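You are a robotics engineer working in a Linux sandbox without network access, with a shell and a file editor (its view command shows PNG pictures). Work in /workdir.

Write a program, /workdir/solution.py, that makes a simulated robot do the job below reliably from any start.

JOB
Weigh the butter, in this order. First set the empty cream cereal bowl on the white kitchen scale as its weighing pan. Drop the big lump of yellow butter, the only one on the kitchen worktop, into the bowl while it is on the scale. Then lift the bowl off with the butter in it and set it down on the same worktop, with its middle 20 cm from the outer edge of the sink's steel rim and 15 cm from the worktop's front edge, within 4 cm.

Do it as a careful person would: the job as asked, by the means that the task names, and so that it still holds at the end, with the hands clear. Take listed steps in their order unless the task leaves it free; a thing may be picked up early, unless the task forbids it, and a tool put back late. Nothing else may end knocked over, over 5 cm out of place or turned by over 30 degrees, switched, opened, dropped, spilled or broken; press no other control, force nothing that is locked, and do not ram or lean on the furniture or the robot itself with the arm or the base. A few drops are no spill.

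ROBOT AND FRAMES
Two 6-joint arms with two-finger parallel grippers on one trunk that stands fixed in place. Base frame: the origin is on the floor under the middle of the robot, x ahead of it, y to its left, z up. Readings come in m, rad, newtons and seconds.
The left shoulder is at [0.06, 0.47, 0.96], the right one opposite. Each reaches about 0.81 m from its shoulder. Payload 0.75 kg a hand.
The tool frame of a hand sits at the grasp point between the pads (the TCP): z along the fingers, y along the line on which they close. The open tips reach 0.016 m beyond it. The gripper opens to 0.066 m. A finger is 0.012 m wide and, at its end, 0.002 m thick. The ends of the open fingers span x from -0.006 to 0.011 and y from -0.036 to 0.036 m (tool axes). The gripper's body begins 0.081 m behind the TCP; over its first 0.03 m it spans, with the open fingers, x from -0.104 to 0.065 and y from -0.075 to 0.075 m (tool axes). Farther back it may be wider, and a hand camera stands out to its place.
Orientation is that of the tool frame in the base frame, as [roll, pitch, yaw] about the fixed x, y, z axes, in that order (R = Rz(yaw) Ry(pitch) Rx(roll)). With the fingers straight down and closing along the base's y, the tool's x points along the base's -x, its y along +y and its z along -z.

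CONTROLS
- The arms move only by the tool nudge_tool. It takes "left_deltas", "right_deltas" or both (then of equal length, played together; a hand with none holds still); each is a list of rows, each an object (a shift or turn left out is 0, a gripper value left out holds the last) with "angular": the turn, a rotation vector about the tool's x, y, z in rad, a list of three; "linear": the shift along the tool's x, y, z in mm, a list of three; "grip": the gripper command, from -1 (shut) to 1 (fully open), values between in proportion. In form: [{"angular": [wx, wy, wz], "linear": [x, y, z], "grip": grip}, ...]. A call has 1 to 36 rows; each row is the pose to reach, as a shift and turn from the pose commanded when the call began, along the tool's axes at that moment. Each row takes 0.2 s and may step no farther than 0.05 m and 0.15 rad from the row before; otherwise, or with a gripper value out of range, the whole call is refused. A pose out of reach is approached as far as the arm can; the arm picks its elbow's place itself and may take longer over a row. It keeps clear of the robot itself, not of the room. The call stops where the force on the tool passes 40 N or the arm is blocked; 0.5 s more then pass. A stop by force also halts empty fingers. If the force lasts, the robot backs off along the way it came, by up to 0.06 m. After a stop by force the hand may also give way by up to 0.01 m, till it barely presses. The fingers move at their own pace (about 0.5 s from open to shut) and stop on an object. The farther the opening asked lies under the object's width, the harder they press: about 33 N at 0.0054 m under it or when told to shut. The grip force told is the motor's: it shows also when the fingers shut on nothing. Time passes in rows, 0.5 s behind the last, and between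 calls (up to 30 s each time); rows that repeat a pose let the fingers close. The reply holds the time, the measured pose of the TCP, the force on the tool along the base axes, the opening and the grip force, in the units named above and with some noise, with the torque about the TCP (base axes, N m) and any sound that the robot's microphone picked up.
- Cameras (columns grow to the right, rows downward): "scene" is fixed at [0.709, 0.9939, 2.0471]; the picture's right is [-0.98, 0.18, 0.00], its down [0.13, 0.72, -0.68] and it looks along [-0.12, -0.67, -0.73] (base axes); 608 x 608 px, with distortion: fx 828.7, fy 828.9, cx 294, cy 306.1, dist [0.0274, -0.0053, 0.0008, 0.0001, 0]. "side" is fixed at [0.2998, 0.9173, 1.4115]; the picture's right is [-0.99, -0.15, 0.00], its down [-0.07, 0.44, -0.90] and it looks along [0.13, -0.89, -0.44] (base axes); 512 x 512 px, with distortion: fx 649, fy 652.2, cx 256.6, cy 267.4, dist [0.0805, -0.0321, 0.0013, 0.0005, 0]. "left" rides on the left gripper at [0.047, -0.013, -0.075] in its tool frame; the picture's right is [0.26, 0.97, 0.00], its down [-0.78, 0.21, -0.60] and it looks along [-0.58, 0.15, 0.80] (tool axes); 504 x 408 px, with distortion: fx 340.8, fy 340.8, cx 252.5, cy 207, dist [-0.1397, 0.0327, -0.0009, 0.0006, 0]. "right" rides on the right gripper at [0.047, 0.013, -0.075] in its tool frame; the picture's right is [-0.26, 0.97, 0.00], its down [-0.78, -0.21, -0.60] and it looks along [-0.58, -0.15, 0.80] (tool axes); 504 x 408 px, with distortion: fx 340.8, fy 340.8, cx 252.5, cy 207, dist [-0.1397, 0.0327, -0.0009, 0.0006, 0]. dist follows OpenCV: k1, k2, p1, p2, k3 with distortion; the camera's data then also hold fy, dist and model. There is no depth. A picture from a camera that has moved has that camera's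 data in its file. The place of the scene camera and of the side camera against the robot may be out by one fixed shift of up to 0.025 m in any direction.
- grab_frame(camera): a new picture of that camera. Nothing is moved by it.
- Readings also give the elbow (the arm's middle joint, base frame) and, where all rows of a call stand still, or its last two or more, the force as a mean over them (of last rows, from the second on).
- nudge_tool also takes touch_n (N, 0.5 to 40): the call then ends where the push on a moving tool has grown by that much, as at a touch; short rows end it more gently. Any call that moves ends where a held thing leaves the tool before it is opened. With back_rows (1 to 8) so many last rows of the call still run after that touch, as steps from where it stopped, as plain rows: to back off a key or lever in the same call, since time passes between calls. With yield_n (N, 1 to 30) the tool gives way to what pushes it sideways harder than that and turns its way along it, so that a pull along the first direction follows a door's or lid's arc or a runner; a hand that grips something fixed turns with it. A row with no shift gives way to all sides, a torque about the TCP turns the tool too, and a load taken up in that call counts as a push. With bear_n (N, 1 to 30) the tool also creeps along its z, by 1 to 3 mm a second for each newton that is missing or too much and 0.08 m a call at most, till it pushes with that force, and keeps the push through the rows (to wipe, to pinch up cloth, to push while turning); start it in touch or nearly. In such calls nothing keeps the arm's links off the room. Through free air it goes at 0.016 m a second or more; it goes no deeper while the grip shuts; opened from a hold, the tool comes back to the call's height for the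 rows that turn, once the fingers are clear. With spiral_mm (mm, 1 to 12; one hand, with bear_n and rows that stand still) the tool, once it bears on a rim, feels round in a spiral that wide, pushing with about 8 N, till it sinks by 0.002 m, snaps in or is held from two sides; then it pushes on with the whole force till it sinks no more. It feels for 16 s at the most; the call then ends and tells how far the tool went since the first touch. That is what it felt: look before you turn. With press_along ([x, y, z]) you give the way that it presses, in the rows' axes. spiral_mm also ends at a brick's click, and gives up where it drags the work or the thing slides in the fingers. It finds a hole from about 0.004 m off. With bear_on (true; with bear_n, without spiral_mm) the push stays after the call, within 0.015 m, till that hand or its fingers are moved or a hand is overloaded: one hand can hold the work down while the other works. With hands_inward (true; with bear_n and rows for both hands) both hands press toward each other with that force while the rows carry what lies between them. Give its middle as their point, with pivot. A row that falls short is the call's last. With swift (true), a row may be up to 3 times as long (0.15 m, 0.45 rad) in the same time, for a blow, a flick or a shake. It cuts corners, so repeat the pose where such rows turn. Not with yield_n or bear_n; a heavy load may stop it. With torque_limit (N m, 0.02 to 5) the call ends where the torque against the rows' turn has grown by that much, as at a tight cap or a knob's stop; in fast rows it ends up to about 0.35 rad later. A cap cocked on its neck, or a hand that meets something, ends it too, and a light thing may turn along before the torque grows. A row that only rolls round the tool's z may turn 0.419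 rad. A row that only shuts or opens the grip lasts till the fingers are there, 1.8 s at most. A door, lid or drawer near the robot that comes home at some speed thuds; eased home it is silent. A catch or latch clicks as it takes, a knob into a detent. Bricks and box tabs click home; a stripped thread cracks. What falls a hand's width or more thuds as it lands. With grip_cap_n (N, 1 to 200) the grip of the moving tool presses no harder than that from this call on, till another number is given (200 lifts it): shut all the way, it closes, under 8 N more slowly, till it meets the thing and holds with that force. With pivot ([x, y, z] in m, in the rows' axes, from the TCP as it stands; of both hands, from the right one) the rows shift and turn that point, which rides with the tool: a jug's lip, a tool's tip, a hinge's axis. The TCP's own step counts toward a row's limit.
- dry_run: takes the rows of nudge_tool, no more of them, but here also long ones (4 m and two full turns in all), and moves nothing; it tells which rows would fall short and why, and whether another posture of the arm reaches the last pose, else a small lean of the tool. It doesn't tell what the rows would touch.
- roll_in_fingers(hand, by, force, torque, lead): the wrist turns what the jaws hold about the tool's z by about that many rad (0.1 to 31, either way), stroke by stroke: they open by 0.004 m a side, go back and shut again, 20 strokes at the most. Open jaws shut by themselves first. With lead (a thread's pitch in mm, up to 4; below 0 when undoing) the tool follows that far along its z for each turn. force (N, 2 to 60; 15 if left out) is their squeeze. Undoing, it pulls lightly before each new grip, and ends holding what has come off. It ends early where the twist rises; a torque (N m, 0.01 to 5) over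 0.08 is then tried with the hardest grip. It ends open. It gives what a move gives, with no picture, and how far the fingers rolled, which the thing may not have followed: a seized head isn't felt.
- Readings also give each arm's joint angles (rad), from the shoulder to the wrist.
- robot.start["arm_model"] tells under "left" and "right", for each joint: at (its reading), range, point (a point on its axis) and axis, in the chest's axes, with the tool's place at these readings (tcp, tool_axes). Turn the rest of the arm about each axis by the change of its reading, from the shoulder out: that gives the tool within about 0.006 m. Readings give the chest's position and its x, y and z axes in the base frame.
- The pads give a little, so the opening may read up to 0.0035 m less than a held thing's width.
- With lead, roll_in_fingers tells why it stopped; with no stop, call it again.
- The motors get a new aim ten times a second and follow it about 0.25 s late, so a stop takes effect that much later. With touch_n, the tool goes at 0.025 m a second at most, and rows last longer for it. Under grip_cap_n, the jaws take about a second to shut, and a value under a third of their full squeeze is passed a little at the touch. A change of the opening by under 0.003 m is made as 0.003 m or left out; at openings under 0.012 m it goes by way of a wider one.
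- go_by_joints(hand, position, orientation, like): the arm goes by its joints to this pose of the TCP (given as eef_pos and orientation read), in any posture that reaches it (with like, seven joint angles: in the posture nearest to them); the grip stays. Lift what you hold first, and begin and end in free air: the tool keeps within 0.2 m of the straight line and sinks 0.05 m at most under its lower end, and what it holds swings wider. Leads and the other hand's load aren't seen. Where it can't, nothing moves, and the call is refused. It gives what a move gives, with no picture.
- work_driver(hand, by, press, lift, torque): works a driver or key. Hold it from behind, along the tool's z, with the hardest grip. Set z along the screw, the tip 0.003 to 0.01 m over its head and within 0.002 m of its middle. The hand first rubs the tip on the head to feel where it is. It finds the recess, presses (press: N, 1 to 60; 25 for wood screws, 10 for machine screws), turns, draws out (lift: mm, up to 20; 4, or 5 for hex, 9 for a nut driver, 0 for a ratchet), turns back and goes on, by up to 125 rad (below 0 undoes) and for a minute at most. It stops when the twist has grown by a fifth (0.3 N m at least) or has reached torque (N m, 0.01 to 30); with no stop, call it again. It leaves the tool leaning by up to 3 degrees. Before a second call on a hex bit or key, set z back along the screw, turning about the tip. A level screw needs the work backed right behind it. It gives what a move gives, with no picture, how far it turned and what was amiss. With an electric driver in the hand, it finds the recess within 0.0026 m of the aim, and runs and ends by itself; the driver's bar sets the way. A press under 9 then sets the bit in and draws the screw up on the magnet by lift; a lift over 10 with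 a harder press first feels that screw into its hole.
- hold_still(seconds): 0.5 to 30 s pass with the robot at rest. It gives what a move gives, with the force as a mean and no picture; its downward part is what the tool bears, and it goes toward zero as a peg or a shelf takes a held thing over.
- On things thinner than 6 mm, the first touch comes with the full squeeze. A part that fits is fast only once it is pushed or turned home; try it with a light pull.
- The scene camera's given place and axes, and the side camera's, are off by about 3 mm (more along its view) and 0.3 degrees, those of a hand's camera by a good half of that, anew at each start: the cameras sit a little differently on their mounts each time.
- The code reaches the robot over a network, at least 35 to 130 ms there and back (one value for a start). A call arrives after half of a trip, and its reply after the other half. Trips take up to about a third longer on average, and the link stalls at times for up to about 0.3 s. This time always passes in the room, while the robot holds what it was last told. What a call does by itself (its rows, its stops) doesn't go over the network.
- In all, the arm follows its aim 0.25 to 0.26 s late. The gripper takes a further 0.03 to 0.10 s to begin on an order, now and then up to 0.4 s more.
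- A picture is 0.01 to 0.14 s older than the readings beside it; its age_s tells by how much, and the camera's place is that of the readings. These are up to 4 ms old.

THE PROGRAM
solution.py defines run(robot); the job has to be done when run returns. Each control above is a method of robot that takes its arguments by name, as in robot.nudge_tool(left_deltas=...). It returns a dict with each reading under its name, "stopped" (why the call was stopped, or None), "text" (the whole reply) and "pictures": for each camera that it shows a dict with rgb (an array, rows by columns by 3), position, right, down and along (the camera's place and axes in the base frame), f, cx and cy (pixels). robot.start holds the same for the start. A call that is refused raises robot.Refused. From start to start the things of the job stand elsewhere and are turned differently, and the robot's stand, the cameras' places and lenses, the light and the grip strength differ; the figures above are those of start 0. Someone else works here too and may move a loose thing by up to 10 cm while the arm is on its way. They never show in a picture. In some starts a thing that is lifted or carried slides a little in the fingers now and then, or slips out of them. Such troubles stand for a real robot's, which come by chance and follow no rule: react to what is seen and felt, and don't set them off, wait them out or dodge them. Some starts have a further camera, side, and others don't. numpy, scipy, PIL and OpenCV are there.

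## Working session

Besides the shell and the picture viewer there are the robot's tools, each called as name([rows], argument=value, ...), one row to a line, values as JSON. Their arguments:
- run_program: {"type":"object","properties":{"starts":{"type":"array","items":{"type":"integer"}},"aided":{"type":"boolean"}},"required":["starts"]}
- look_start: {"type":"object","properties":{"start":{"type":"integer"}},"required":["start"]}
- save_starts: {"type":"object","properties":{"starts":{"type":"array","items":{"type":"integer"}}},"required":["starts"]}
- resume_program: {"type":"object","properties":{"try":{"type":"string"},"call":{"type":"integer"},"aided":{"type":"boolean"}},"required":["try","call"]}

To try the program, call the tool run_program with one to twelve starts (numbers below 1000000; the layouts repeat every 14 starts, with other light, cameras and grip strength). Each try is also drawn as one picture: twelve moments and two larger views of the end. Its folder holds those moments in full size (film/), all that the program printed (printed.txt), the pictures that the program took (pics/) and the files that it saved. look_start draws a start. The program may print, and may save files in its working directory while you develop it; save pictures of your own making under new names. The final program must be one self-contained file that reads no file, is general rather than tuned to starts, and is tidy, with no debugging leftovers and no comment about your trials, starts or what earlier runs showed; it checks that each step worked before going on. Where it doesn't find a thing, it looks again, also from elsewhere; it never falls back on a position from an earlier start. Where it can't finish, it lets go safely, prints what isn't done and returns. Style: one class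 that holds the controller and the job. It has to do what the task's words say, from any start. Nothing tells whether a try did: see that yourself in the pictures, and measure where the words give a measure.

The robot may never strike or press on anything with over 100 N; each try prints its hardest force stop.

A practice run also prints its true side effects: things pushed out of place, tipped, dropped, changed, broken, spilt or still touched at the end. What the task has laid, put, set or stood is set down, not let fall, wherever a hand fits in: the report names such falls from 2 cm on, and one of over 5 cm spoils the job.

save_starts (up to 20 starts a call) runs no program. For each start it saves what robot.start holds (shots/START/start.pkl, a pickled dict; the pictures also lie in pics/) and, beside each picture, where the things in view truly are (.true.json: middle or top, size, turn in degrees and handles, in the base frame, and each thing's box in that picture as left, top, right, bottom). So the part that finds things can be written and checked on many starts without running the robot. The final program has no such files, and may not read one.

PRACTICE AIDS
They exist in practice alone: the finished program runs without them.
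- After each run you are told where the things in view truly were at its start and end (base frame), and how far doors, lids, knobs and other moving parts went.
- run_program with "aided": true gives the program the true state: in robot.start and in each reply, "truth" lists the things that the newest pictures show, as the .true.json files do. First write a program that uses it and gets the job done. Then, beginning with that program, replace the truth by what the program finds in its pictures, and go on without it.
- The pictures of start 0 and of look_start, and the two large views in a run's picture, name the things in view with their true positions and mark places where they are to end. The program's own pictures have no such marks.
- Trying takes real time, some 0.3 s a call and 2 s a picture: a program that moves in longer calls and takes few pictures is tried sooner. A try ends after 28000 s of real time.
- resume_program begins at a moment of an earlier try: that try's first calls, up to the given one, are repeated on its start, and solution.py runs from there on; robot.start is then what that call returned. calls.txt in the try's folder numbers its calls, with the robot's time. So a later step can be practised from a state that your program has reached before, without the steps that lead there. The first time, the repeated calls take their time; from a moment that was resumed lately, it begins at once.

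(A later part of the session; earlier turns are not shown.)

```bash
cd /workdir && sed -n 540,980p solution.py
```

```text
# ---------------------------------------------------------------- the robot and its job

class ButterWeigher:
    """Drives the arms and does the job. After each step it looks over the worktop and picks the next step
    by what it sees, so a step that fails (it raises RuntimeError) or misses is done again."""

    def __init__(self, robot):
        self.robot = robot
        self.state = dict(robot.start)
        chest = np.array(self.state["chest position"])
        self.shoulder = {hand: chest + self.state["arm_model"][hand]["point"][1] for hand in SIDES}
        self.aim = {hand: self.pose(hand) for hand in SIDES}
        self.sag = dict.fromkeys(SIDES, 0.0)  # how far each shoulder lies under its aim while it sinks
        self.fixed_cameras = [camera for camera in ("scene", "side") if camera in robot.start["pictures"]]
        self.mends = {}  # for each viewpoint, the shift and turn that set its camera right
        self.lookout = 0
        self.scale = self.bowl = self.butter = self.goal = None
        self.load = None  # what a hand holds
        self.butter_carried = self.filled = False

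    # ---- reach

    def pose(self, hand):
        return (np.array(self.state[hand + "_eef_pos"]),
                Rotation.from_euler("xyz", self.state[hand + "_orientation"]).as_matrix())

    def opening(self, hand):
        return self.state[hand + "_opening"]

    def heading(self, hand, point):
        return unit((point - self.shoulder[hand]) * LEVEL)

    def wrist(self, hand, position, frame):
        return position - HAND_LENGTH * frame[:, 2] - self.shoulder[hand]

    def slopes(self, hand, position, frame):
        """How steeply the upper arm and the forearm rise when the hand is at a pose."""
        wrist = self.wrist(hand, position, frame)
        stretch = np.linalg.norm(wrist)
        links = np.array([UPPER_ARM, FOREARM])
        corners = np.arccos(np.clip((stretch ** 2 + links ** 2 - links[::-1] ** 2) / (2 * stretch * links), -1, 1))
        return np.arcsin(wrist[2] / stretch) + corners * [1, -1]

    def reachable(self, hand, position, frame, limit):
        wrist = self.wrist(hand, position, frame)
        slope = self.slopes(hand, position, frame)[1]
        forearm = np.cos(slope) * unit(wrist * LEVEL) + np.sin(slope) * UP
        return 0.22 < np.linalg.norm(wrist) < limit and 0.15 < np.arccos(forearm @ frame[:, 2]) < WRIST_BEND

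    def least_lean(self, hand, position, limit, least=0.0):
        """How far from straight down the fingers have to lean outward to reach a point."""
        for lean in np.arange(least, 1.15, 0.02):
            frame = tool_frame(self.heading(hand, position), lean)
            if self.reachable(hand, position, frame, limit if lean < EASY_LEAN else FAR_STRETCH):
                return lean
        raise RuntimeError(f"a place is out of the {hand} arm's reach")

    def frame_at(self, hand, position, limit=EASY_STRETCH, roll=0.0):
        return tool_frame(self.heading(hand, position), self.least_lean(hand, position, limit), roll)

    # ---- moving

    def play(self, hand, rows, **options):
        """Send rows to a hand and note the readings; tells whether the rows ran to their end."""
        reply = self.robot.nudge_tool(**{hand + "_deltas": rows}, **options)
        self.state.update(reply)
        if reply["stopped"] or "short" in reply["text"]:
            self.aim[hand] = self.pose(hand)
            return False
        return True

    def slack(self, hand, position, frame):
        """The swing about the shoulder that takes up the play which friction gives it, on the way to a pose."""
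        here, here_frame = self.pose(hand)
        slope = self.slopes(hand, here, here_frame)[0]
        lag, rise = self.slopes(hand, *self.aim[hand])[0] - slope, self.slopes(hand, position, frame)[0] - slope
        play = SHOULDER_PLAY * apart(here, self.shoulder[hand]) * (1.3 if self.load else 1)
        self.sag[hand] = np.clip(self.sag[hand], lag - play, lag)
        swing = self.sag[hand] + play * (rise > 0) - lag if abs(rise) > 0.008 else 0
        return swing * np.cross(self.heading(hand, here), UP)

    def aim_for(self, hand, position, frame, swing):
        """The aim that brings the soft arm to a pose: it leads the hand as far as it does now, and by a swing."""
        (here, here_frame), (aim, aim_frame) = self.pose(hand), self.aim[hand]
        aim = self.shoulder[hand] + turned(swing) @ (position + capped(aim - here, MOST_LEAD) - self.shoulder[hand])
        frame = turned(swing) @ frame @ turned(capped(turn_between(here_frame, aim_frame), MOST_TURN_LEAD))
        wrist = self.wrist(hand, aim, frame)
        return aim - wrist + capped(wrist, FULL_STRETCH), frame

    def send(self, hand, position, frame):
        """Send a hand toward a pose in a straight line; tells whether the move was stopped."""
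        start, start_frame = self.aim[hand]
        swing = self.slack(hand, position, frame)
        aims = [self.aim_for(hand, *pose, swing) for pose in (self.pose(hand), (position, frame))]
        first, last = [np.array([start_frame.T @ (aim - start), turn_between(start_frame, aim_frame)])
                       for aim, aim_frame in aims]
        steps = [np.zeros((2, 3))]
        for end, pace in ((first, 0.035), (last, 0.015 if self.load else 0.035)):
            count = np.ceil(max(np.linalg.norm(end - steps[-1], axis=1) / [pace, 3.7 * pace]) - 0.1)
            steps += list(np.linspace(steps[-1], end, min(int(count), 28) + 1)[1:])
        rows = [{"linear": (1000 * shift).tolist(), "angular": turn.tolist()} for shift, turn in steps[1:] + [last]]
        if self.play(hand, rows):
            self.aim[hand] = aims[-1]
        return bool(self.state["stopped"])

    def move(self, hand, position, frame=None, within=0.015, stride=1.0):
        """Bring a hand to a pose, mending its course by the readings after each stride.

        In a stretched arm, friction alone can read as a force that stops it, so a stop there counts for less.
        """
        start, start_frame = self.pose(hand)
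        turn = np.zeros(3) if frame is None else turn_between(start_frame, frame)
        strides, stops = int(np.linalg.norm(position - start) / stride) + 1, 0
        for done in range(1, strides + 4):
            share = min(done / strides, 1)
            target = start + share * (position - start) + self.droop() * UP
            if self.send(hand, target, start_frame @ turned(share * turn)):
                stops += 1 if np.linalg.norm(self.wrist(hand, *self.pose(hand))) > STIFF_STRETCH else 2
            if self.load and self.opening(hand) < self.load.least_opening:
                raise RuntimeError(f"the {self.load.name} slipped in the fingers")
            if stops > 3:
                raise RuntimeError(f"the {hand} arm is blocked")
            miss = np.linalg.norm(target - self.pose(hand)[0])
            if share == 1 and miss < within:
                return
        if miss > within + 0.015:
            raise RuntimeError(f"the {hand} hand did not get to its place")

    def open_to(self, hand, opening):
        openings = np.linspace(self.opening(hand), opening, 4 if self.load else 2)[1:]
        self.play(hand, [{"grip": float(np.clip(2 * width / FULL_OPENING - 1, -1, 1))} for width in openings])

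    def take(self, hand, name, thing, squeeze, widths):
        """Shut the fingers on a thing and check by their opening that they have it."""
        self.play(hand, [{"grip": -1}] * 3, grip_cap_n=squeeze)
        if not widths[0] < self.opening(hand) < widths[1]:
            raise RuntimeError(f"the fingers did not get a good hold of the {name}")
        position, frame = self.pose(hand)
        self.load = SimpleNamespace(name=name, least_opening=widths[0], hang=position[2] - thing.level,
                                    offset=frame.T @ (thing.position - position))

    def droop(self):
        """How much lower than it should the load hangs: a bowl that tips in the fingers wedges them apart."""
        if self.load is None or self.load.name != "bowl":
            return 0.0
        return np.clip(3.5 * (self.opening(BOWL_HAND) - SNUG_OPENING), 0, 0.03)

    def lower(self, hand):
        """Lower the load in small steps until the surface under it holds the hand up."""
        position, frame = self.pose(hand)
        resting = level_at(self.scale, position + frame @ self.load.offset) + self.load.hang
        heights = [position[2]]
        while heights[-1] > resting - 0.005 and len(heights) < 30 and self.opening(hand) > EMPTY_OPENING:
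            steps = 2 if heights[-1] < resting + 0.012 else 6
            if len(heights) > steps and heights[-1 - steps] - heights[-1] < 0.0015 * steps:
                self.send(hand, at_height(position, heights[-1] + 0.004), frame)  # eases the push
                return
            self.send(hand, at_height(position, heights[-1] - 0.006), frame)
            heights.append(self.pose(hand)[0][2])

    def back_off(self, hand, steep=False):
        """Draw a hand back till it is clear: along its fingers, or halfway between that and straight up."""
        position, frame = self.pose(hand)
        way = unit(steep * UP - frame[:, 2])
        if position[2] < CLEAR_Z:
            self.move(hand, position + way * (CLEAR_Z - position[2]) / max(way[2], 0.6), stride=0.022)

    def let_go(self, hand, set_down=True):
        """Set down what the hand holds, open the fingers and get clear."""
        set_down = set_down and self.load is not None
        try:
            if set_down:
                self.lower(hand)
        finally:
            self.open_to(hand, np.clip(self.opening(hand) + 0.014, RELEASE_OPENING, FULL_OPENING))
            self.load = None
            self.back_off(hand, steep=set_down)

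    # ---- looking

    def look(self, camera):
        return make_view(self.robot.grab_frame(camera=camera)["pictures"][camera], camera not in SIDES)

    def pan(self):
        return placed(self.scale, PAN_OFFSET * AHEAD + SCALE_HEIGHT * UP)

    def go_to_lookout(self, lookout, middle):
        """Hold both hands high, to either side of a point, with their cameras facing it."""
        self.lookout = lookout
        for hand in ("right", "left"):
            position = middle + LOOKOUTS[lookout] * [1, SIDES[hand], 1]
            heading = self.heading(hand, position)
            frame = self.frame_at(hand, position, roll=np.arctan2(heading[1], heading[0]) + SIDES[hand] * np.pi / 2)
            if np.linalg.norm(position - self.pose(hand)[0]) > 0.03:
                self.move(hand, position, frame, within=0.03)
            if self.opening(hand) < FULL_OPENING - 0.003:
                self.open_to(hand, FULL_OPENING)

    def mended(self, camera, view):
        """A view set right by where the scale was first seen from there; None if it never was."""
        viewpoint = camera if view.fixed else (camera, self.lookout)
        if viewpoint not in self.mends:
            fit = find_scale(view, self.scale, 0.08)
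            if fit is None:
                return None if view.fixed else view
            level_view, place = levelled(fit, yaw_of(self.scale.rotation))
            shift = level_view.eye - view.eye + self.scale.position - place
            self.mends[viewpoint] = shift, view.axes.T @ level_view.axes
        shift, turn = self.mends[viewpoint]
        return changed(view, eye=view.eye + shift, axes=view.axes @ turn)

    def overviews(self, hands=tuple(SIDES)):
        """New views from the fixed cameras and from hands that are at their lookouts, the best camera first."""
        cameras = self.fixed_cameras[:1] + list(hands) + self.fixed_cameras[1:]
        return [view for view in (self.mended(camera, self.look(camera)) for camera in cameras) if view]

    def get_bearings(self):
        """Find the scale, bring the cameras to agree on its place, and measure out the bowl's last place."""
        fixed = [(camera, make_view(self.robot.start["pictures"][camera], True)) for camera in self.fixed_cameras]
        fits = [find_scale(view) for _, view in fixed]
        for lookout in range(len(LOOKOUTS)):
            rough = agreed(fits)
            self.go_to_lookout(lookout, rough.position if rough else PLAN.mean((0, 1)) + WORKTOP_Z * UP)
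            from_hands = [(hand, self.look(hand)) for hand in SIDES]
            if self.scale is None:
                near = [fit for fit in (find_scale(view) for _, view in from_hands)
                        if fit and not (rough and apart(fit.position, rough.position) > 0.08)]
                first = rough or agreed(near)
                if first:
                    yaw = yaw_of(first.rotation)
                    place = np.mean([levelled(fit, yaw)[1] for fit in near or [first]], 0)
                    self.scale = SimpleNamespace(position=place, rotation=turned(yaw * UP))
            if self.scale:
                views = [self.mended(camera, view) for camera, view in from_hands[:1] + fixed + from_hands[1:]]
                self.goal = agreed(find_goal(view, self.scale) for view in views if view)
            if self.goal:
                return
            fixed = [(camera, self.look(camera)) for camera in self.fixed_cameras]
            fits += [find_scale(view) for _, view in fixed]
        raise RuntimeError("the sink or the front edge was not found" if self.scale else "the scale was not found")

    def survey(self):
        """Note where the things are now, from one lookout after another until all are found.

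        The views vote on whether the butter is in the bowl or beside it.
        """
        views = []
        for lookout in range(len(LOOKOUTS)):
            self.go_to_lookout(lookout, self.scale.position)
            views += self.overviews()
            self.bowl = agreed(find_bowl(view, self.scale) for view in views)
            if self.bowl is None:
                continue
            beside_bowl = [without(view, placed(self.bowl, BOWL_CLOUD)) for view in views]
            scales = [find_scale(view, self.scale) for view in beside_bowl]
            if sum(apart(fit.position, self.scale.position) > 0.025 for fit in scales if fit) > len(views) / 2:
                self.scale = agreed(scales)
            butters = [fit for fit in (find_butter(view, self.scale) for view in beside_bowl) if fit]
            in_bowl = sum(shows_butter_in(view, self.bowl) for view in views) if self.butter_carried else 0
            self.filled = in_bowl > max(len(butters), 1)
            self.butter = agreed(butters)
            if self.filled or len(butters) > in_bowl:
                return
        raise RuntimeError(f"the {'butter' if self.bowl else 'bowl'} was not found")

    def sight(self, hand, find, before):
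        """Find a thing with a hand's camera. What it seems to lean is put down to the misread wrist, within bounds."""
        seen = find(self.look(hand), self.scale, before)
        if seen is None:
            return None
        tcp, misread = self.pose(hand)[0], capped(seen.lean, MOST_MISREAD)
        position = tcp + turned(-misread) @ (seen.position - tcp)
        return changed(seen, position=position, tip=seen.tip + seen.lean - misread)

    def approach(self, hand, name, thing, find, grasp, standoffs):
        """Close in on a thing, aiming anew by each picture of the hand's camera; gives where it was last seen."""
        stage = 0
        for _ in range(3 * len(standoffs)):
            self.move(hand, *grasp(thing, standoffs[stage]), within=0.006 if stage else 0.015)
            seen = self.sight(hand, find, thing)
            if seen is None:
                raise RuntimeError(f"the {name} was lost from the hand's view")
            shift, thing = apart(seen.position, thing.position), seen
            if shift > 0.03 and stage:
                self.back_off(hand)
                stage = 0
            elif shift < (0.012 if stage else 0.03):
                stage += 1
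            if stage == len(standoffs):
                self.move(hand, grasp(thing, 0)[0], within=0.004, stride=0.018)
                return thing
        raise RuntimeError(f"the hand could not line up with the {name}")

    # ---- the bowl

    def pinch(self, foot, held=False):
        """The pose that pinches the near wall of a bowl that stands on 'foot'.

        Far out, the fingers lean more than the wall does. A held bowl then tips, and rests on its foot's near edge.
        """
        heading = self.heading(BOWL_HAND, foot)
        edge = foot - BOWL_FOOT * heading
        arm = PINCH_HEIGHT * UP - (PINCH_RADIUS - BOWL_FOOT) * heading
        lean = self.least_lean(BOWL_HAND, edge + arm + BOWL_LIFT * UP, EASY_STRETCH, PINCH_LEAN)
        tip = turned(held * (lean - PINCH_LEAN) * np.cross(heading, UP))
        return edge + tip @ arm, tool_frame(heading, lean, np.pi / 2)

    def bowl_grasp(self, bowl, standoff):
        """A pose on the way to the pinch, along which the rim passes midway between the fingertips."""
        position, frame = self.pinch(bowl.position)
        position -= standoff * tool_frame(self.heading(BOWL_HAND, position), PINCH_WAY)[:, 2]
        return bowl.position + turned(bowl.tip) @ (position - bowl.position), turned(bowl.tip) @ frame

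    def move_bowl(self, place):
        """Take the bowl by its wall, carry it just clear of the scale and set it down on a place."""
        self.open_to(BOWL_HAND, PINCH_OPENING)
        try:
            bowl = self.approach(BOWL_HAND, "bowl", self.bowl, find_bowl, self.bowl_grasp, BOWL_STANDOFFS)
            self.take(BOWL_HAND, "bowl", bowl, BOWL_SQUEEZE, BOWL_WIDTHS)
            misread = bowl.position - at_height(self.bowl.position, bowl.level)
            if apart(misread, 0) > 0.03:  # so much is no misreading: the bowl was moved
                misread = misread[2] * UP
            carry_z = max(bowl.level, place[2]) + misread[2] + BOWL_LIFT
            position, frame = self.pinch(place + misread, held=True)
            self.load.hang = position[2] - place[2]
            lifted = self.pinch(bowl.position, held=True)[0][2] + carry_z - bowl.position[2]
            self.move(BOWL_HAND, at_height(self.pose(BOWL_HAND)[0], lifted), within=0.006, stride=0.015)
            self.move(BOWL_HAND, position + (carry_z - place[2] - misread[2]) * UP, frame, within=0.006, stride=0.03)
        finally:
            self.let_go(BOWL_HAND)

    def bowl_to_scale(self):
        """Set the bowl on the pan's middle, or a little short of it where that is far to reach."""
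        short = np.clip(apart(self.pan(), self.shoulder[BOWL_HAND]) - EASY_REACH, 0, MOST_SHORT)
        self.move_bowl(self.pan() - short * self.heading(BOWL_HAND, self.pan()))

    # ---- the butter

    def crowding(self, position, frame):
        """How much nearer than it should the gripper comes to the worktop, the scale or the bowl."""
        points = position + GRIPPER_HULL @ frame.T
        over_bowl = apart(points, self.bowl.position) < BOWL_RADIUS + 0.015
        tops = np.where(over_bowl, self.bowl.level + BOWL_HEIGHT, [level_at(self.scale, point) for point in points])
        return max(0, (tops + 0.009 - points[:, 2]).max())

    def butter_grasp(self, hand, butter, standoff):
        """A pose on the way to the best grasp that is within reach: upright, across the butter's narrow way
        and clear of things. Close to the butter, the hand keeps more to the way it is turned."""
        choices = []
        for twist in np.radians(np.arange(0, 360, 15)):
            across = butter.cloud @ turned(twist * UP) @ LEFT
            heading = turned((yaw_of(butter.rotation) + twist) * UP) @ AHEAD
            position = butter.position + BUTTER_WAIST * UP + (across.max() + across.min()) / 2 * np.cross(UP, heading)
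            choices += [(100 * np.ptp(across) + abs(pitch) + pitch ** 2 + 3 * abs(bank), position, heading, pitch, bank)
                        for pitch in np.arange(-6, 7) * 0.15 for bank in np.arange(-3, 4) * 0.12
                        if np.ptp(across) < BUTTER_WIDTHS[1]]
        least, best = np.inf, None
        for cost, position, heading, pitch, bank in sorted(choices, key=lambda choice: choice[0]):
            if cost > least:
                break
            frame = tool_frame(heading, pitch) @ turned(bank * AHEAD)
            roll = np.linalg.norm(turn_between(tool_frame(self.heading(hand, position)), frame))
            if roll < WRIST_ROLL and all(self.reachable(hand, position + back * frame @ IN_VIEW, frame, FAR_STRETCH)
                                         for back in (0, BUTTER_STANDOFFS[0])):
                turn = np.linalg.norm(turn_between(self.pose(hand)[1], frame))
                cost += 150 * self.crowding(position, frame) + (0.2 if standoff > 0.08 else 1) * turn
                if cost < least:
                    least, best = cost, (position + standoff * frame @ IN_VIEW, frame)
        if best is None:
            raise RuntimeError("the butter is out of reach")
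        return best

    def drop_butter(self):
        """Take the butter with the hand on its side, bring it low to the bowl's side, then over and into the bowl."""
        hand, other = ("left", "right") if self.butter.position[1] > self.bowl.position[1] + 0.05 else ("right", "left")
        rim = self.bowl.position + BOWL_HEIGHT * UP
        inside = rim - 0.014 * self.heading(hand, rim) + 0.002 * UP
        above = inside + 0.058 * UP
        beside = rim - 0.04 * AHEAD + 0.16 * SIDES[hand] * LEFT
        frame = self.frame_at(hand, above, FAR_STRETCH)
        arrived = False
        try:
            butter = self.approach(hand, "butter", self.butter, find_butter,
                                   functools.partial(self.butter_grasp, hand), BUTTER_STANDOFFS)
            self.take(hand, "butter", butter, BUTTER_SQUEEZE, BUTTER_WIDTHS)
            self.butter_carried = True
            self.load.least_opening = self.opening(hand) - 0.005  # the lump tapers, so the fingers close as it slides
            low = self.pose(hand)[0] + BUTTER_LIFT * UP
            self.move(hand, low, within=0.008)
            beside = at_height(beside, low[2])
            self.move(hand, beside, self.frame_at(hand, beside), stride=0.06)
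            beside = at_height(beside, above[2])
            self.move(hand, beside, self.frame_at(hand, beside), within=0.01)
            self.load.least_opening = BUTTER_WIDTHS[0]  # so near the bowl, butter that slides is best carried on
            self.move(hand, above, frame, within=0.008, stride=0.06)
            bowls = [find_bowl(view, self.scale, self.bowl) for view in self.overviews([other])]
            if min((apart(bowl.position, rim) for bowl in bowls if bowl), default=0) > 0.025:
                self.move(hand, beside, self.frame_at(hand, beside))
                raise RuntimeError("the bowl was moved")
            self.move(hand, inside, self.frame_at(hand, inside, FAR_STRETCH), within=0.007, stride=0.025)
            arrived = True
        finally:
            self.let_go(hand, set_down=not arrived)

    # ---- the job

    def steps_left(self):
        """What is still to be done by the last survey, in order, each as (words, action)."""
        steps = [("setting the bowl on the scale", self.bowl_to_scale),
                 ("dropping the butter into the bowl", self.drop_butter),
                 ("setting the bowl down by the sink", lambda: self.move_bowl(self.goal.position))]
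        if self.bowl is None:
            return steps[2 * self.filled:]
        if self.filled:
            return steps[2 + int(apart(self.bowl.position, self.goal.position) < GOAL_TOLERANCE):]
        return steps[int(apart(self.bowl.position, self.pan()) < PAN_TOLERANCE):]

    def run(self):
        trouble = "the tries are used up"
        try:
            self.get_bearings()
            self.survey()
            for _ in range(MOST_STEPS):
                words, action = self.steps_left()[0]
                try:
                    action()
                except (RuntimeError, self.robot.Refused) as failure:
                    print(f"Trouble in {words}: {failure}.")
                self.survey()
                if not self.steps_left():
                    miss = apart(self.bowl.position, self.goal.position)
                    print(f"Done: the bowl with the butter stands {100 * miss:.1f} cm from its place.")
                    return
        except (RuntimeError, self.robot.Refused) as failure:
            trouble = failure
        print(f"Not done, as {trouble}: {', '.join(words for words, _ in self.steps_left())}.")


def run(robot):
    ButterWeigher(robot).run()
```

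```bash
cd /workdir && ls runs/024_start5003/pics | grep png | tr '\n' ' '; cat mk.sh; cat dbg.py | head -70; python3 - <<'E'
from PIL import Image
import glob
d='runs/024_start5003/film/'
fs=['03_59s','04_80s','05_103s','06_121s','07_136s','08_168s']
W=Image.new('RGB',(1350,900))
for i,f in enumerate(fs):
    im=Image.open(d+f+'.png'); s=im.size[0]/608
    im=im.crop([int(v*s) for v in (200,180,460,440)]).resize((450,450),Image.LANCZOS)
    W.paste(im,((i%3)*450,(i//3)*450))
W.save('v5003.png')
E
```

```text
000_left.png 000_right.png 000_scene.png 000_side.png 004_left.png 005_right.png 006_scene.png 007_left.png 008_right.png 009_side.png 013_left.png 015_left.png 018_left.png 056_scene.png 057_left.png 058_right.png 059_side.png 062_right.png 064_right.png 070_scene.png 071_left.png 072_right.png 073_side.png 076_right.png 078_right.png 081_right.png 083_right.png 110_scene.png 111_left.png 112_right.png 113_side.png 116_right.png 118_right.png 121_right.png 123_right.png 128_right.png 141_scene.png 142_left.png 143_side.png 156_scene.png 157_left.png 158_right.png 159_side.png 162_left.png 166_left.png 168_left.png 208_scene.png 209_left.png 210_right.png 211_side.png #!/bin/bash
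cd /workdir
if [ "$1" = dbg ]; then cat see.py job.py dbg.py > solution.py; else cat see.py job.py > solution.py; fi
cat see.py job.py > full.py
python3 -c "import solution" && wc -l solution.py


# ---- development log
import pickle, sys, traceback
_plain_run = run
FAULTS = []


def run(robot):
    log, truth = [], {}
    job = None
    rng = np.random.default_rng(int(abs(robot.start["pictures"]["scene"]["position"][0]) * 1e5))
    pending = {f: rng.random() for f in FAULTS}

    def fault(r, kw, tags):
        hand = "left" if "left_deltas" in kw else "right"
        if not job.load or "kitchen scale pan" not in truth:
            return r
        pan, bowl = np.array(truth["kitchen scale pan"]["top"]), np.array(truth["cereal bowl"]["centre"])
        tcp = np.array(r[hand + "_eef_pos"])
        hit = None
        if tags[-2:] == ["move_bowl", "move"] and bowl[2] > 0.97:
            if not job.filled and "bowl_in" in pending and bowl[1] - pan[1] < 0.09 + 0.04 * pending["bowl_in"]:
                hit = "bowl_in"
            if job.filled and "bowl_out" in pending and bowl[1] - pan[1] > 0.05 + 0.04 * pending["bowl_out"]:
                hit = "bowl_out"
        if tags[-2:] == ["drop_butter", "move"] and "butter" in pending and tcp[2] > 1.03 and apart(tcp, bowl) < 0.14:
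            hit = "butter"
        if hit is None:
            return r
        del pending[hit]
        F = Rotation.from_euler("xyz", r[hand + "_orientation"]).as_matrix()
        up = (F.T @ UP * 1000)
        if hit == "butter":
            rows = [{"grip": 1}] * 3 + [{"grip": -1}] * 6
        else:
            rows = [{"grip": 0.2}] * 4 + [{"linear": (up * z).tolist()} for z in (.02, .04, .06, .06)] + [{"grip": -1, "linear": (up * .06).tolist()}] * 4
        r = dict(robot.nudge_tool(**{hand + "_deltas": rows}))
        r["stopped"] = "the held thing left the tool"
        for t in robot.grab_frame(camera="scene").get("truth", []):
            truth[t["name"]] = t
        print("FAULT", hit, len(log), [(n[:6], (np.array(truth[n]["centre"]) - pan).round(3).tolist(), truth[n]["tilt"]) for n in ("cereal bowl", "butter piece")])
        return r

    class Proxy:
        start = robot.start
        Refused = robot.Refused

        def __getattr__(self, name):
            def call(**kw):
                tags = [f.name for f in traceback.extract_stack()[:-1] if hasattr(ButterWeigher, f.name) and f.name not in ("run", "play", "send", "look")]
                r = getattr(robot, name)(**kw)
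                for t in r.get("truth", []):
                    truth[t["name"]] = t
                if name == "nudge_tool" and "truth" in robot.start and job.state.get("dbg", True) and (tags[-1] in ("take", "open_to") and "go_to_lookout" not in tags or tags[-2:] == ["move_bowl", "move"]):
                    for t in robot.grab_frame(camera="scene").get("truth", []):
                        truth[t["name"]] = t
                if name == "nudge_tool" and pending:
                    r = fault(r, kw, tags)
                log.append(dict(kind=name, tags=tags, kw=kw, reply={k: v for k, v in r.items() if k not in ("pictures", "truth")}, pic=r.get("pictures") or None,
                                truth=dict(truth), aim=dict(job.aim), n=len(log)))
                return r
            return call

    def strip(f):
        return f and {("standing" if k == "cloud" else k): (v[:, 2].max() > .05 if k == "cloud" else v) for k, v in vars(f).items() if k != "view"}

    def wrap(name):
        inner = globals()[name]
        def outer(view, *a, **k):
```

View /workdir/v5003.png

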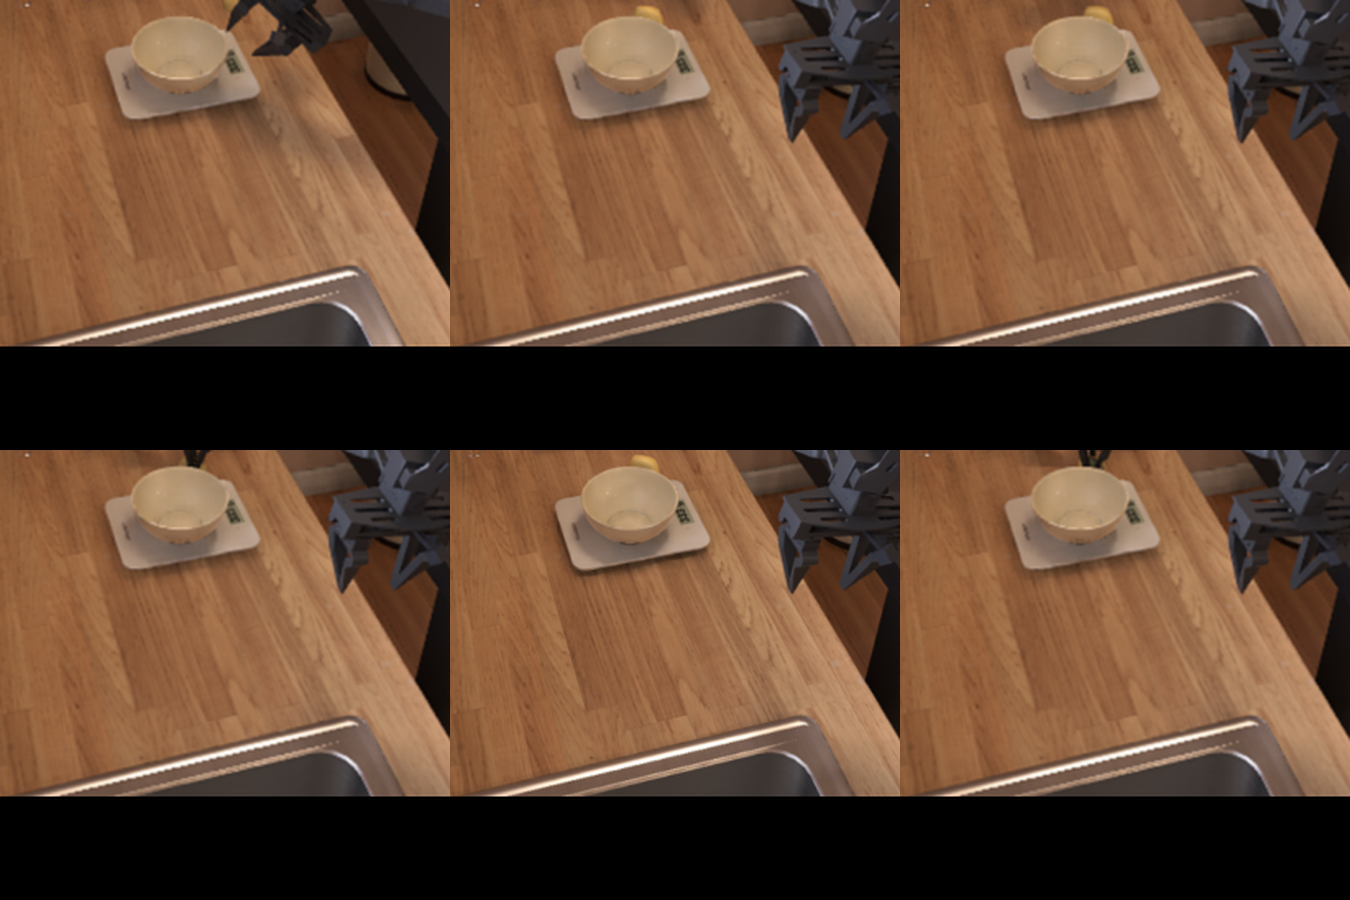

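```bash
cd /workdir && ./mk.sh dbg && cat lg.py sm.py
```

```text
1068 solution.py
import pickle,sys,numpy as np
from scipy.spatial.transform import Rotation as Rot
np.set_printoptions(precision=0,suppress=True,linewidth=220)
def load(r): return pickle.load(open(f'runs/{r}/log.pkl','rb'))
mm=lambda a:str((np.array(a)*1000).round().astype(int).tolist()).replace(' ','')
def foot(T,n):
    if n not in T: return np.zeros(3)
    return np.array(T[n]['centre'])-[0,0,{'cereal bowl':.034,'butter piece':.029,'kitchen scale':.009}[n]]
def pan(T): return np.array(T['kitchen scale pan']['top']) if 'kitchen scale pan' in T else np.zeros(3)
def show(r,a=0,b=10**6,kinds=None,tag=None):
    call=0
    for e in load(r)['log']:
        k=e['kind']; T=e['truth']
        if not a<=e['n']<b or (kinds and k not in kinds): continue
        if k=='nudge_tool':
            if tag and not any(t in e['tags'] for t in tag): continue
            h='left' if 'left_deltas' in e['kw'] else 'right'; R=e['reply']; rows=e['kw'][h+'_deltas']
            p0,F0=e['aim'][h]; aim=p0+F0@np.array(rows[-1].get('linear',[0,0,0]))/1000
            p=np.array(R[h+'_eef_pos']); F=Rot.from_euler('xyz',R[h+'_orientation']).as_matrix()
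            s=f"{e['n']} {'.'.join(e['tags'][-2:])} {h[0]} r{len(rows)} p{mm(p)} e{mm(p-aim)} lean{np.degrees(np.arccos(-F[2,2])):.0f} F{np.linalg.norm(R[h+'_wrist_force']):.0f} q3 {R[h+'_joint angles'][3]:.2f} op{R[h+'_opening']*1000:.1f}"
            if (e['tags'][-1] in('take','open_to') or e['tags'][-2:]==['move_bowl','move']) and T: s+=f" | bowl{mm(foot(T,'cereal bowl'))} t{T['cereal bowl']['tilt']} but{mm(foot(T,'butter piece'))} t{T['butter piece']['tilt']}"
            if R['stopped'] or 'short' in R['text']: s+=' !!'+str(R['stopped'])[:90]+(' SHORT' if 'short' in R['text'] else '')
            print(s)
        elif k in('find_bowl','find_butter','find_scale','find_goal'):
            f=e['fit']; n={'find_bowl':'cereal bowl','find_butter':'butter piece','find_scale':'kitchen scale'}.get(k)
            ref=(foot(T,n) if n and n!='kitchen scale' else pan(T)-[.018,0,.018] if n else pan(T)+[-.088,.2,-.018]) if T else 0
            print(f"{e['n']}    {k} eye{mm(e['eye'])}",None if not f else f"d{mm(f['position']-ref)}"+(f" s{f['support']:.2f} sh{f['shown']:.2f}" if n else '')+(f" stand{int(f['standing'])}" if 'standing' in f else ''))
        elif k=='shows_butter_in': print(e['n'],'   in',mm(e['eye']),e['fit'])
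        elif k=='survey':
            print(e['n'],'SURVEY',{n:e[n] and mm(e[n]['position']) for n in('scale','bowl','butter','goal')},e['filled'],'| true',T and (mm(pan(T)),mm(foot(T,'cereal bowl')),mm(foot(T,'butter piece'))))
if __name__=='__main__':
    a=sys.argv
    show(a[1],int(a[2]) if len(a)>2 else 0,int(a[3]) if len(a)>3 else 10**6,a[4].split(',') if len(a)>4 and a[4]!='-' else None,a[5].split(',') if len(a)>5 else None)
import sys,glob,os,lg,numpy as np
from scipy.spatial.transform import Rotation as Rot
mm=lg.mm
for d in sorted(glob.glob(f'runs/{sys.argv[1]}_*'),key=lambda s:int(s.split('start')[1])):
    r=os.path.basename(d); L=lg.load(r); log=L['log']; out=[]
    N=[e for e in log if e['kind']=='nudge_tool']
    fmax=max(np.linalg.norm(e['reply'][('left' if 'left_deltas' in e['kw'] else 'right')+'_wrist_force']) for e in N)
    stops=[(e['n'],'left' if 'left the tool' in str(e['reply']['stopped']) else 'F' if e['reply']['stopped'] else 'short') for e in N if e['reply']['stopped'] or 'short' in e['reply']['text']]
    s=f"{r} L{int(r.split('start')[1])%14} Fmax{fmax:.0f} stops{stops}"
    if 'truth' in L['start']:
        segs=[];cur=None
        for e in N:
            T=e['truth']
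            if e['tags'][-2:]==['move_bowl','take']: cur=[];segs.append(cur)
            elif e['tags'][-2:]==['move_bowl','move']: cur.append((lg.foot(T,'cereal bowl'),T['cereal bowl']['tilt']))
        for c in segs:
            if c: s+=' | z'+','.join(f"{(p[2]-.91)*1000-34*(1-np.cos(np.radians(t)))*-1-34*np.sin(np.radians(t)):.0f}" for p,t in c)+f" t{max(t for p,t in c)}"
        sv=[e for e in log if e['kind']=='survey']
        s+=' | pan '+' '.join(mm((lg.foot(e['truth'],'cereal bowl')-lg.pan(e['truth']))[:2]) for e in sv[1:-1])
        e=sv[-1]; s+=' end '+mm((lg.foot(e['truth'],'cereal bowl')-lg.pan(e['truth'])-[-.088,.2,0])[:2])
    print(s)
```

run_program(starts=[5003], aided=true)

```text
start 5003: the program ran to its end; ended at 174 s after 168 calls; force stops 1, the hardest at 40 N; side effects: none; picture: runs/025_start5003/film.png
truly, at the start (base frame, m): cereal bowl middle [0.598, 0.248, 0.944], turned -33.0 degrees; kitchen scale pan top [0.618, -0.02, 0.928], turned -90.0 degrees; butter piece middle [0.451, -0.18, 0.939], turned -102.0 degrees; right kitchen unit worktop top [0.688, -0.247, 0.91], turned -90.0 degrees; tea towel middle [0.55, -0.382, 0.913], its own corners [[0.717, -0.496, 0.911], [0.715, -0.491, 0.913], [0.708, -0.492, 0.914], [0.704, -0.492, 0.916]], 26% lying open; oven mode dial middle [0.365, 0.155, 0.806], turned to 0.0 degrees (shut 0.0, open 270.0); kitchen scale tare button middle [0.514, -0.075, 0.929], slid to -0.0 (shut 0.0, open 0.002); cake tin middle [0.6, -0.68, 0.947], turned 90.0 degrees; kitchen scale middle [0.6, -0.02, 0.919], turned -90.0 degrees
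truly, at the end (base frame, m): cereal bowl middle [0.525, 0.183, 0.944], turned -36.0 degrees; kitchen scale pan top [0.618, -0.02, 0.928], turned -90.0 degrees; butter piece middle [0.514, 0.187, 0.935], turned -54.0 degrees; right kitchen unit worktop top [0.688, -0.247, 0.91], turned -90.0 degrees; tea towel middle [0.55, -0.382, 0.913], its own corners [[0.717, -0.496, 0.911], [0.715, -0.491, 0.913], [0.708, -0.492, 0.914], [0.704, -0.492, 0.916]], 26% lying open; cake tin middle [0.6, -0.68, 0.947], turned 90.0 degrees; sieve middle [0.82, -0.38, 0.956], turned 90.0 degrees; tap spout middle [0.85, 0.65, 1.182], turned to 0.0 degrees (shut 0.0, open 60.0); kitchen scale tare button middle [0.514, -0.075, 0.929], slid to -0.0 (shut 0.0, open 0.002)
truly, parts that move: oven mode dial turns from 0 (shut) to 270 (open) degrees: 0 at the start, 0 to 0 on the way, 0 at the end; kitchen scale tare button slides from 0 (shut) to 2 (open) mm: -0 at the start, -0 to -0 on the way, -0 at the end; oven temperature dial turns from 0 (shut) to 260 (open) degrees: 0 at the start, 0 to 0 on the way, 0 at the end; tap spout turns from 0 (shut) to 60 (open) degrees: 0 at the start, 0 to 0 on the way, 0 at the end; oven door turns from 0 (shut) to 88 (open) degrees: -0 at the start, -0 to -0 on the way, -0 at the end
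Done: the bowl with the butter stands 0.4 cm from its place.
```

```bash
cd /workdir && ./mk.sh && cmp solution.py sol_v4.py && echo clean; python3 sm.py 025; python3 lg.py 025_start5003 0 1000 nudge_tool,survey | cut -c1-230 | grep -n -B6 -A4 '!!'
```

```text
980 solution.py
clean
025_start5003 L5 Fmax33 stops[(173, 'F')] | z0,23,39,44,40,34,34,31,30,32,31,32,38 t13 | z28,37,23,24,43,44,48,46,50,47 t12 | pan [-11,17] [-11,16] end [-5,3]
76-167 approach.move l r3 p[550,39,974] e[-3,0,3] lean37 F9 q3 0.99 op46.0
77-168 approach.move l r2 p[550,38,976] e[-3,0,-2] lean37 F20 q3 0.98 op46.0
78-169 approach.move l r3 p[552,38,978] e[-1,-1,-18] lean38 F15 q3 0.98 op46.0
79-170 move_bowl.take l r3 p[552,39,978] e[-1,0,-18] lean38 F1 q3 0.98 op8.9 | bowl[609,-1,941] t12 but[589,8,938] t84
80-171 move_bowl.move l r2 p[550,40,981] e[-2,1,-24] lean37 F20 q3 0.96 op8.9 | bowl[608,0,944] t12 but[588,9,941] t84
81-172 move_bowl.move l r2 p[551,39,991] e[-3,1,-28] lean37 F13 q3 0.93 op8.9 | bowl[609,-1,953] t12 but[588,8,950] t84
82:173 move_bowl.move l r3 p[540,61,979] e[-1,-2,-42] lean34 F11 q3 1.06 op8.9 | bowl[598,22,938] t9 but[578,31,936] t83 !!stopped in row 3 (left hand): the force on the tool passed its limit at 40 N (the readings
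83-174 move_bowl.move l r5 p[526,86,981] e[1,-4,-30] lean33 F29 q3 1.20 op8.9 | bowl[585,48,938] t7 but[564,57,937] t82
84-175 move_bowl.move l r4 p[514,113,1000] e[1,-4,-26] lean32 F26 q3 1.31 op8.9 | bowl[574,77,957] t7 but[552,85,956] t83
85-176 move_bowl.move l r3 p[502,140,1001] e[1,-3,-24] lean31 F24 q3 1.42 op8.9 | bowl[563,105,957] t6 but[541,113,956] t82
86-177 move_bowl.move l r4 p[490,163,1006] e[3,-3,-21] lean30 F21 q3 1.50 op8.9 | bowl[552,130,961] t5 but[530,137,960] t82
```

run_program(starts=[6001,6002,6003,6004])

```text
start 6001: the program ran to its end; ended at 194 s after 147 calls; force stops 0; side effects: none; picture: runs/026_start6001/film.png
truly, at the start (base frame, m): cereal bowl middle [0.706, 0.324, 0.944], turned -89.0 degrees; kitchen scale pan top [0.568, 0.03, 0.928], turned -90.0 degrees; butter piece middle [0.42, -0.182, 0.939], turned -3.0 degrees; right kitchen unit worktop top [0.638, -0.197, 0.91], turned -90.0 degrees; tea towel middle [0.5, -0.332, 0.913], its own corners [[0.667, -0.446, 0.911], [0.665, -0.441, 0.913], [0.658, -0.442, 0.914], [0.654, -0.442, 0.916]], 26% lying open; cake tin middle [0.55, -0.63, 0.947], turned 90.0 degrees
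truly, at the end (base frame, m): cereal bowl middle [0.484, 0.231, 0.944], turned -94.0 degrees; kitchen scale pan top [0.568, 0.03, 0.928], turned -90.0 degrees; butter piece middle [0.488, 0.223, 0.931], turned 13.0 degrees; right kitchen unit worktop top [0.638, -0.197, 0.91], turned -90.0 degrees; tea towel middle [0.5, -0.332, 0.913], its own corners [[0.667, -0.446, 0.911], [0.665, -0.441, 0.913], [0.658, -0.442, 0.914], [0.654, -0.442, 0.916]], 26% lying open; cake tin middle [0.55, -0.63, 0.947], turned 90.0 degrees; sieve middle [0.77, -0.33, 0.956], turned 90.0 degrees; kitchen scale tare button middle [0.464, -0.025, 0.929], slid to -0.0 (shut 0.0, open 0.002); oven mode dial middle [0.315, 0.205, 0.806], turned to 0.0 degrees (shut 0.0, open 270.0)
truly, parts that move: kitchen scale tare button slides from 0 (shut) to 2 (open) mm: -0 at the start, -0 to -0 on the way, -0 at the end; oven mode dial turns from 0 (shut) to 270 (open) degrees: 0 at the start, 0 to 0 on the way, 0 at the end; oven temperature dial turns from 0 (shut) to 260 (open) degrees: 0 at the start, 0 to 0 on the way, 0 at the end
Done: the bowl with the butter stands 0.4 cm from its place.

start 6002: the program ran to its end; ended at 178 s after 139 calls; force stops 0; side effects: none; picture: runs/026_start6002/film.png
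truly, at the start (base frame, m): cereal bowl middle [0.638, 0.139, 0.944], turned -96.0 degrees; kitchen scale pan top [0.518, -0.12, 0.928], turned -90.0 degrees; butter piece middle [0.527, -0.314, 0.939], turned -71.0 degrees; right kitchen unit worktop top [0.588, -0.347, 0.91], turned -90.0 degrees; kitchen scale tare button middle [0.414, -0.175, 0.929], slid to -0.0 (shut 0.0, open 0.002); kitchen scale middle [0.5, -0.12, 0.919], turned -90.0 degrees; oven mode dial middle [0.265, 0.055, 0.806], turned to 0.0 degrees (shut 0.0, open 270.0); oven temperature dial middle [0.265, -0.285, 0.806], turned to 0.0 degrees (shut 0.0, open 260.0)
truly, at the end (base frame, m): cereal bowl middle [0.432, 0.083, 0.944], turned -110.0 degrees; kitchen scale pan top [0.518, -0.12, 0.928], turned -90.0 degrees; butter piece middle [0.436, 0.091, 0.947], turned -41.0 degrees; right kitchen unit worktop top [0.588, -0.347, 0.91], turned -90.0 degrees; tea towel middle [0.45, -0.482, 0.913], its own corners [[0.617, -0.596, 0.911], [0.615, -0.591, 0.913], [0.608, -0.592, 0.914], [0.604, -0.592, 0.916]], 26% lying open; cake tin middle [0.5, -0.78, 0.947], turned 90.0 degrees; sieve middle [0.72, -0.48, 0.956], turned 90.0 degrees; kitchen scale tare button middle [0.414, -0.175, 0.929], slid to -0.0 (shut 0.0, open 0.002); tap spout middle [0.75, 0.55, 1.182], turned to 0.0 degrees (shut 0.0, open 60.0)
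truly, parts that move: kitchen scale tare button slides from 0 (shut) to 2 (open) mm: -0 at the start, -0 to -0 on the way, -0 at the end; oven mode dial turns from 0 (shut) to 270 (open) degrees: 0 at the start, 0 to 0 on the way, 0 at the end; oven temperature dial turns from 0 (shut) to 260 (open) degrees: 0 at the start, 0 to 0 on the way, 0 at the end; tap spout turns from 0 (shut) to 60 (open) degrees: 0 at the start, 0 to 0 on the way, 0 at the end; tap lever turns from 0 (shut) to 40 (open) degrees: -0 at the start, -0 to -0 on the way, -0 at the end
Done: the bowl with the butter stands 2.1 cm from its place.

start 6003: the program ran to its end; ended at 174 s after 139 calls; force stops 0; side effects: none; picture: runs/026_start6003/film.png
truly, at the start (base frame, m): cereal bowl middle [0.712, 0.254, 0.944], turned -83.0 degrees; kitchen scale pan top [0.518, 0.08, 0.928], turned -90.0 degrees; butter piece middle [0.333, -0.039, 0.939], turned 160.0 degrees; right kitchen unit worktop top [0.588, -0.147, 0.91], turned -90.0 degrees; cake tin middle [0.5, -0.58, 0.947], turned 90.0 degrees; tea towel middle [0.45, -0.282, 0.913], its own corners [[0.617, -0.396, 0.911], [0.615, -0.391, 0.913], [0.608, -0.392, 0.914], [0.604, -0.392, 0.916]], 26% lying open; oven mode dial middle [0.265, 0.255, 0.806], turned to 0.0 degrees (shut 0.0, open 270.0); kitchen scale tare button middle [0.414, 0.025, 0.929], slid to -0.0 (shut 0.0, open 0.002); kitchen scale middle [0.5, 0.08, 0.919], turned -90.0 degrees
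truly, at the end (base frame, m): cereal bowl middle [0.439, 0.28, 0.944], turned -85.0 degrees; kitchen scale pan top [0.518, 0.08, 0.928], turned -90.0 degrees; butter piece middle [0.432, 0.273, 0.931], turned 68.0 degrees; right kitchen unit worktop top [0.588, -0.147, 0.91], turned -90.0 degrees; tea towel middle [0.45, -0.282, 0.913], its own corners [[0.617, -0.396, 0.911], [0.615, -0.391, 0.913], [0.608, -0.392, 0.914], [0.604, -0.392, 0.916]], 26% lying open; cake tin middle [0.5, -0.58, 0.947], turned 90.0 degrees; sieve middle [0.72, -0.28, 0.956], turned 90.0 degrees; kitchen scale tare button middle [0.414, 0.025, 0.929], slid to -0.0 (shut 0.0, open 0.002)
truly, parts that move: oven mode dial turns from 0 (shut) to 270 (open) degrees: 0 at the start, 0 to 0 on the way, 0 at the end; kitchen scale tare button slides from 0 (shut) to 2 (open) mm: -0 at the start, -0 to -0 on the way, -0 at the end; oven temperature dial turns from 0 (shut) to 260 (open) degrees: 0 at the start, 0 to 0 on the way, 0 at the end; oven door turns from 0 (shut) to 88 (open) degrees: -0 at the start, -0 to -0 on the way, -0 at the end
Done: the bowl with the butter stands 1.3 cm from its place.

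start 6004: the program ran to its end; ended at 174 s after 140 calls; force stops 0; side effects: none; picture: runs/026_start6004/film.png
truly, at the start (base frame, m): cereal bowl middle [0.54, 0.223, 0.944], turned 177.0 degrees; kitchen scale pan top [0.518, -0.02, 0.928], turned -90.0 degrees; butter piece middle [0.374, -0.208, 0.939], turned -71.0 degrees; right kitchen unit worktop top [0.588, -0.247, 0.91], turned -90.0 degrees; tea towel middle [0.45, -0.382, 0.913], its own corners [[0.617, -0.496, 0.911], [0.615, -0.491, 0.913], [0.608, -0.492, 0.914], [0.604, -0.492, 0.916]], 26% lying open; cake tin middle [0.5, -0.68, 0.947], turned 90.0 degrees
truly, at the end (base frame, m): cereal bowl middle [0.438, 0.186, 0.944], turned 178.0 degrees; kitchen scale pan top [0.518, -0.02, 0.928], turned -90.0 degrees; butter piece middle [0.443, 0.193, 0.947], turned -30.0 degrees; right kitchen unit worktop top [0.588, -0.247, 0.91], turned -90.0 degrees; tea towel middle [0.45, -0.382, 0.913], its own corners [[0.617, -0.496, 0.911], [0.615, -0.491, 0.913], [0.608, -0.492, 0.914], [0.604, -0.492, 0.916]], 26% lying open; cake tin middle [0.5, -0.68, 0.947], turned 90.0 degrees; sieve middle [0.72, -0.38, 0.956], turned 90.0 degrees; tap spout middle [0.75, 0.65, 1.182], turned to 0.0 degrees (shut 0.0, open 60.0); kitchen scale tare button middle [0.414, -0.075, 0.929], slid to -0.0 (shut 0.0, open 0.002)
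truly, parts that move: kitchen scale tare button slides from 0 (shut) to 2 (open) mm: -0 at the start, -0 to -0 on the way, -0 at the end; tap spout turns from 0 (shut) to 60 (open) degrees: 0 at the start, 0 to 0 on the way, 0 at the end; oven mode dial turns from 0 (shut) to 270 (open) degrees: 0 at the start, 0 to 0 on the way, 0 at the end; oven temperature dial turns from 0 (shut) to 260 (open) degrees: 0 at the start, 0 to 0 on the way, 0 at the end
Done: the bowl with the butter stands 1.2 cm from its place.
```

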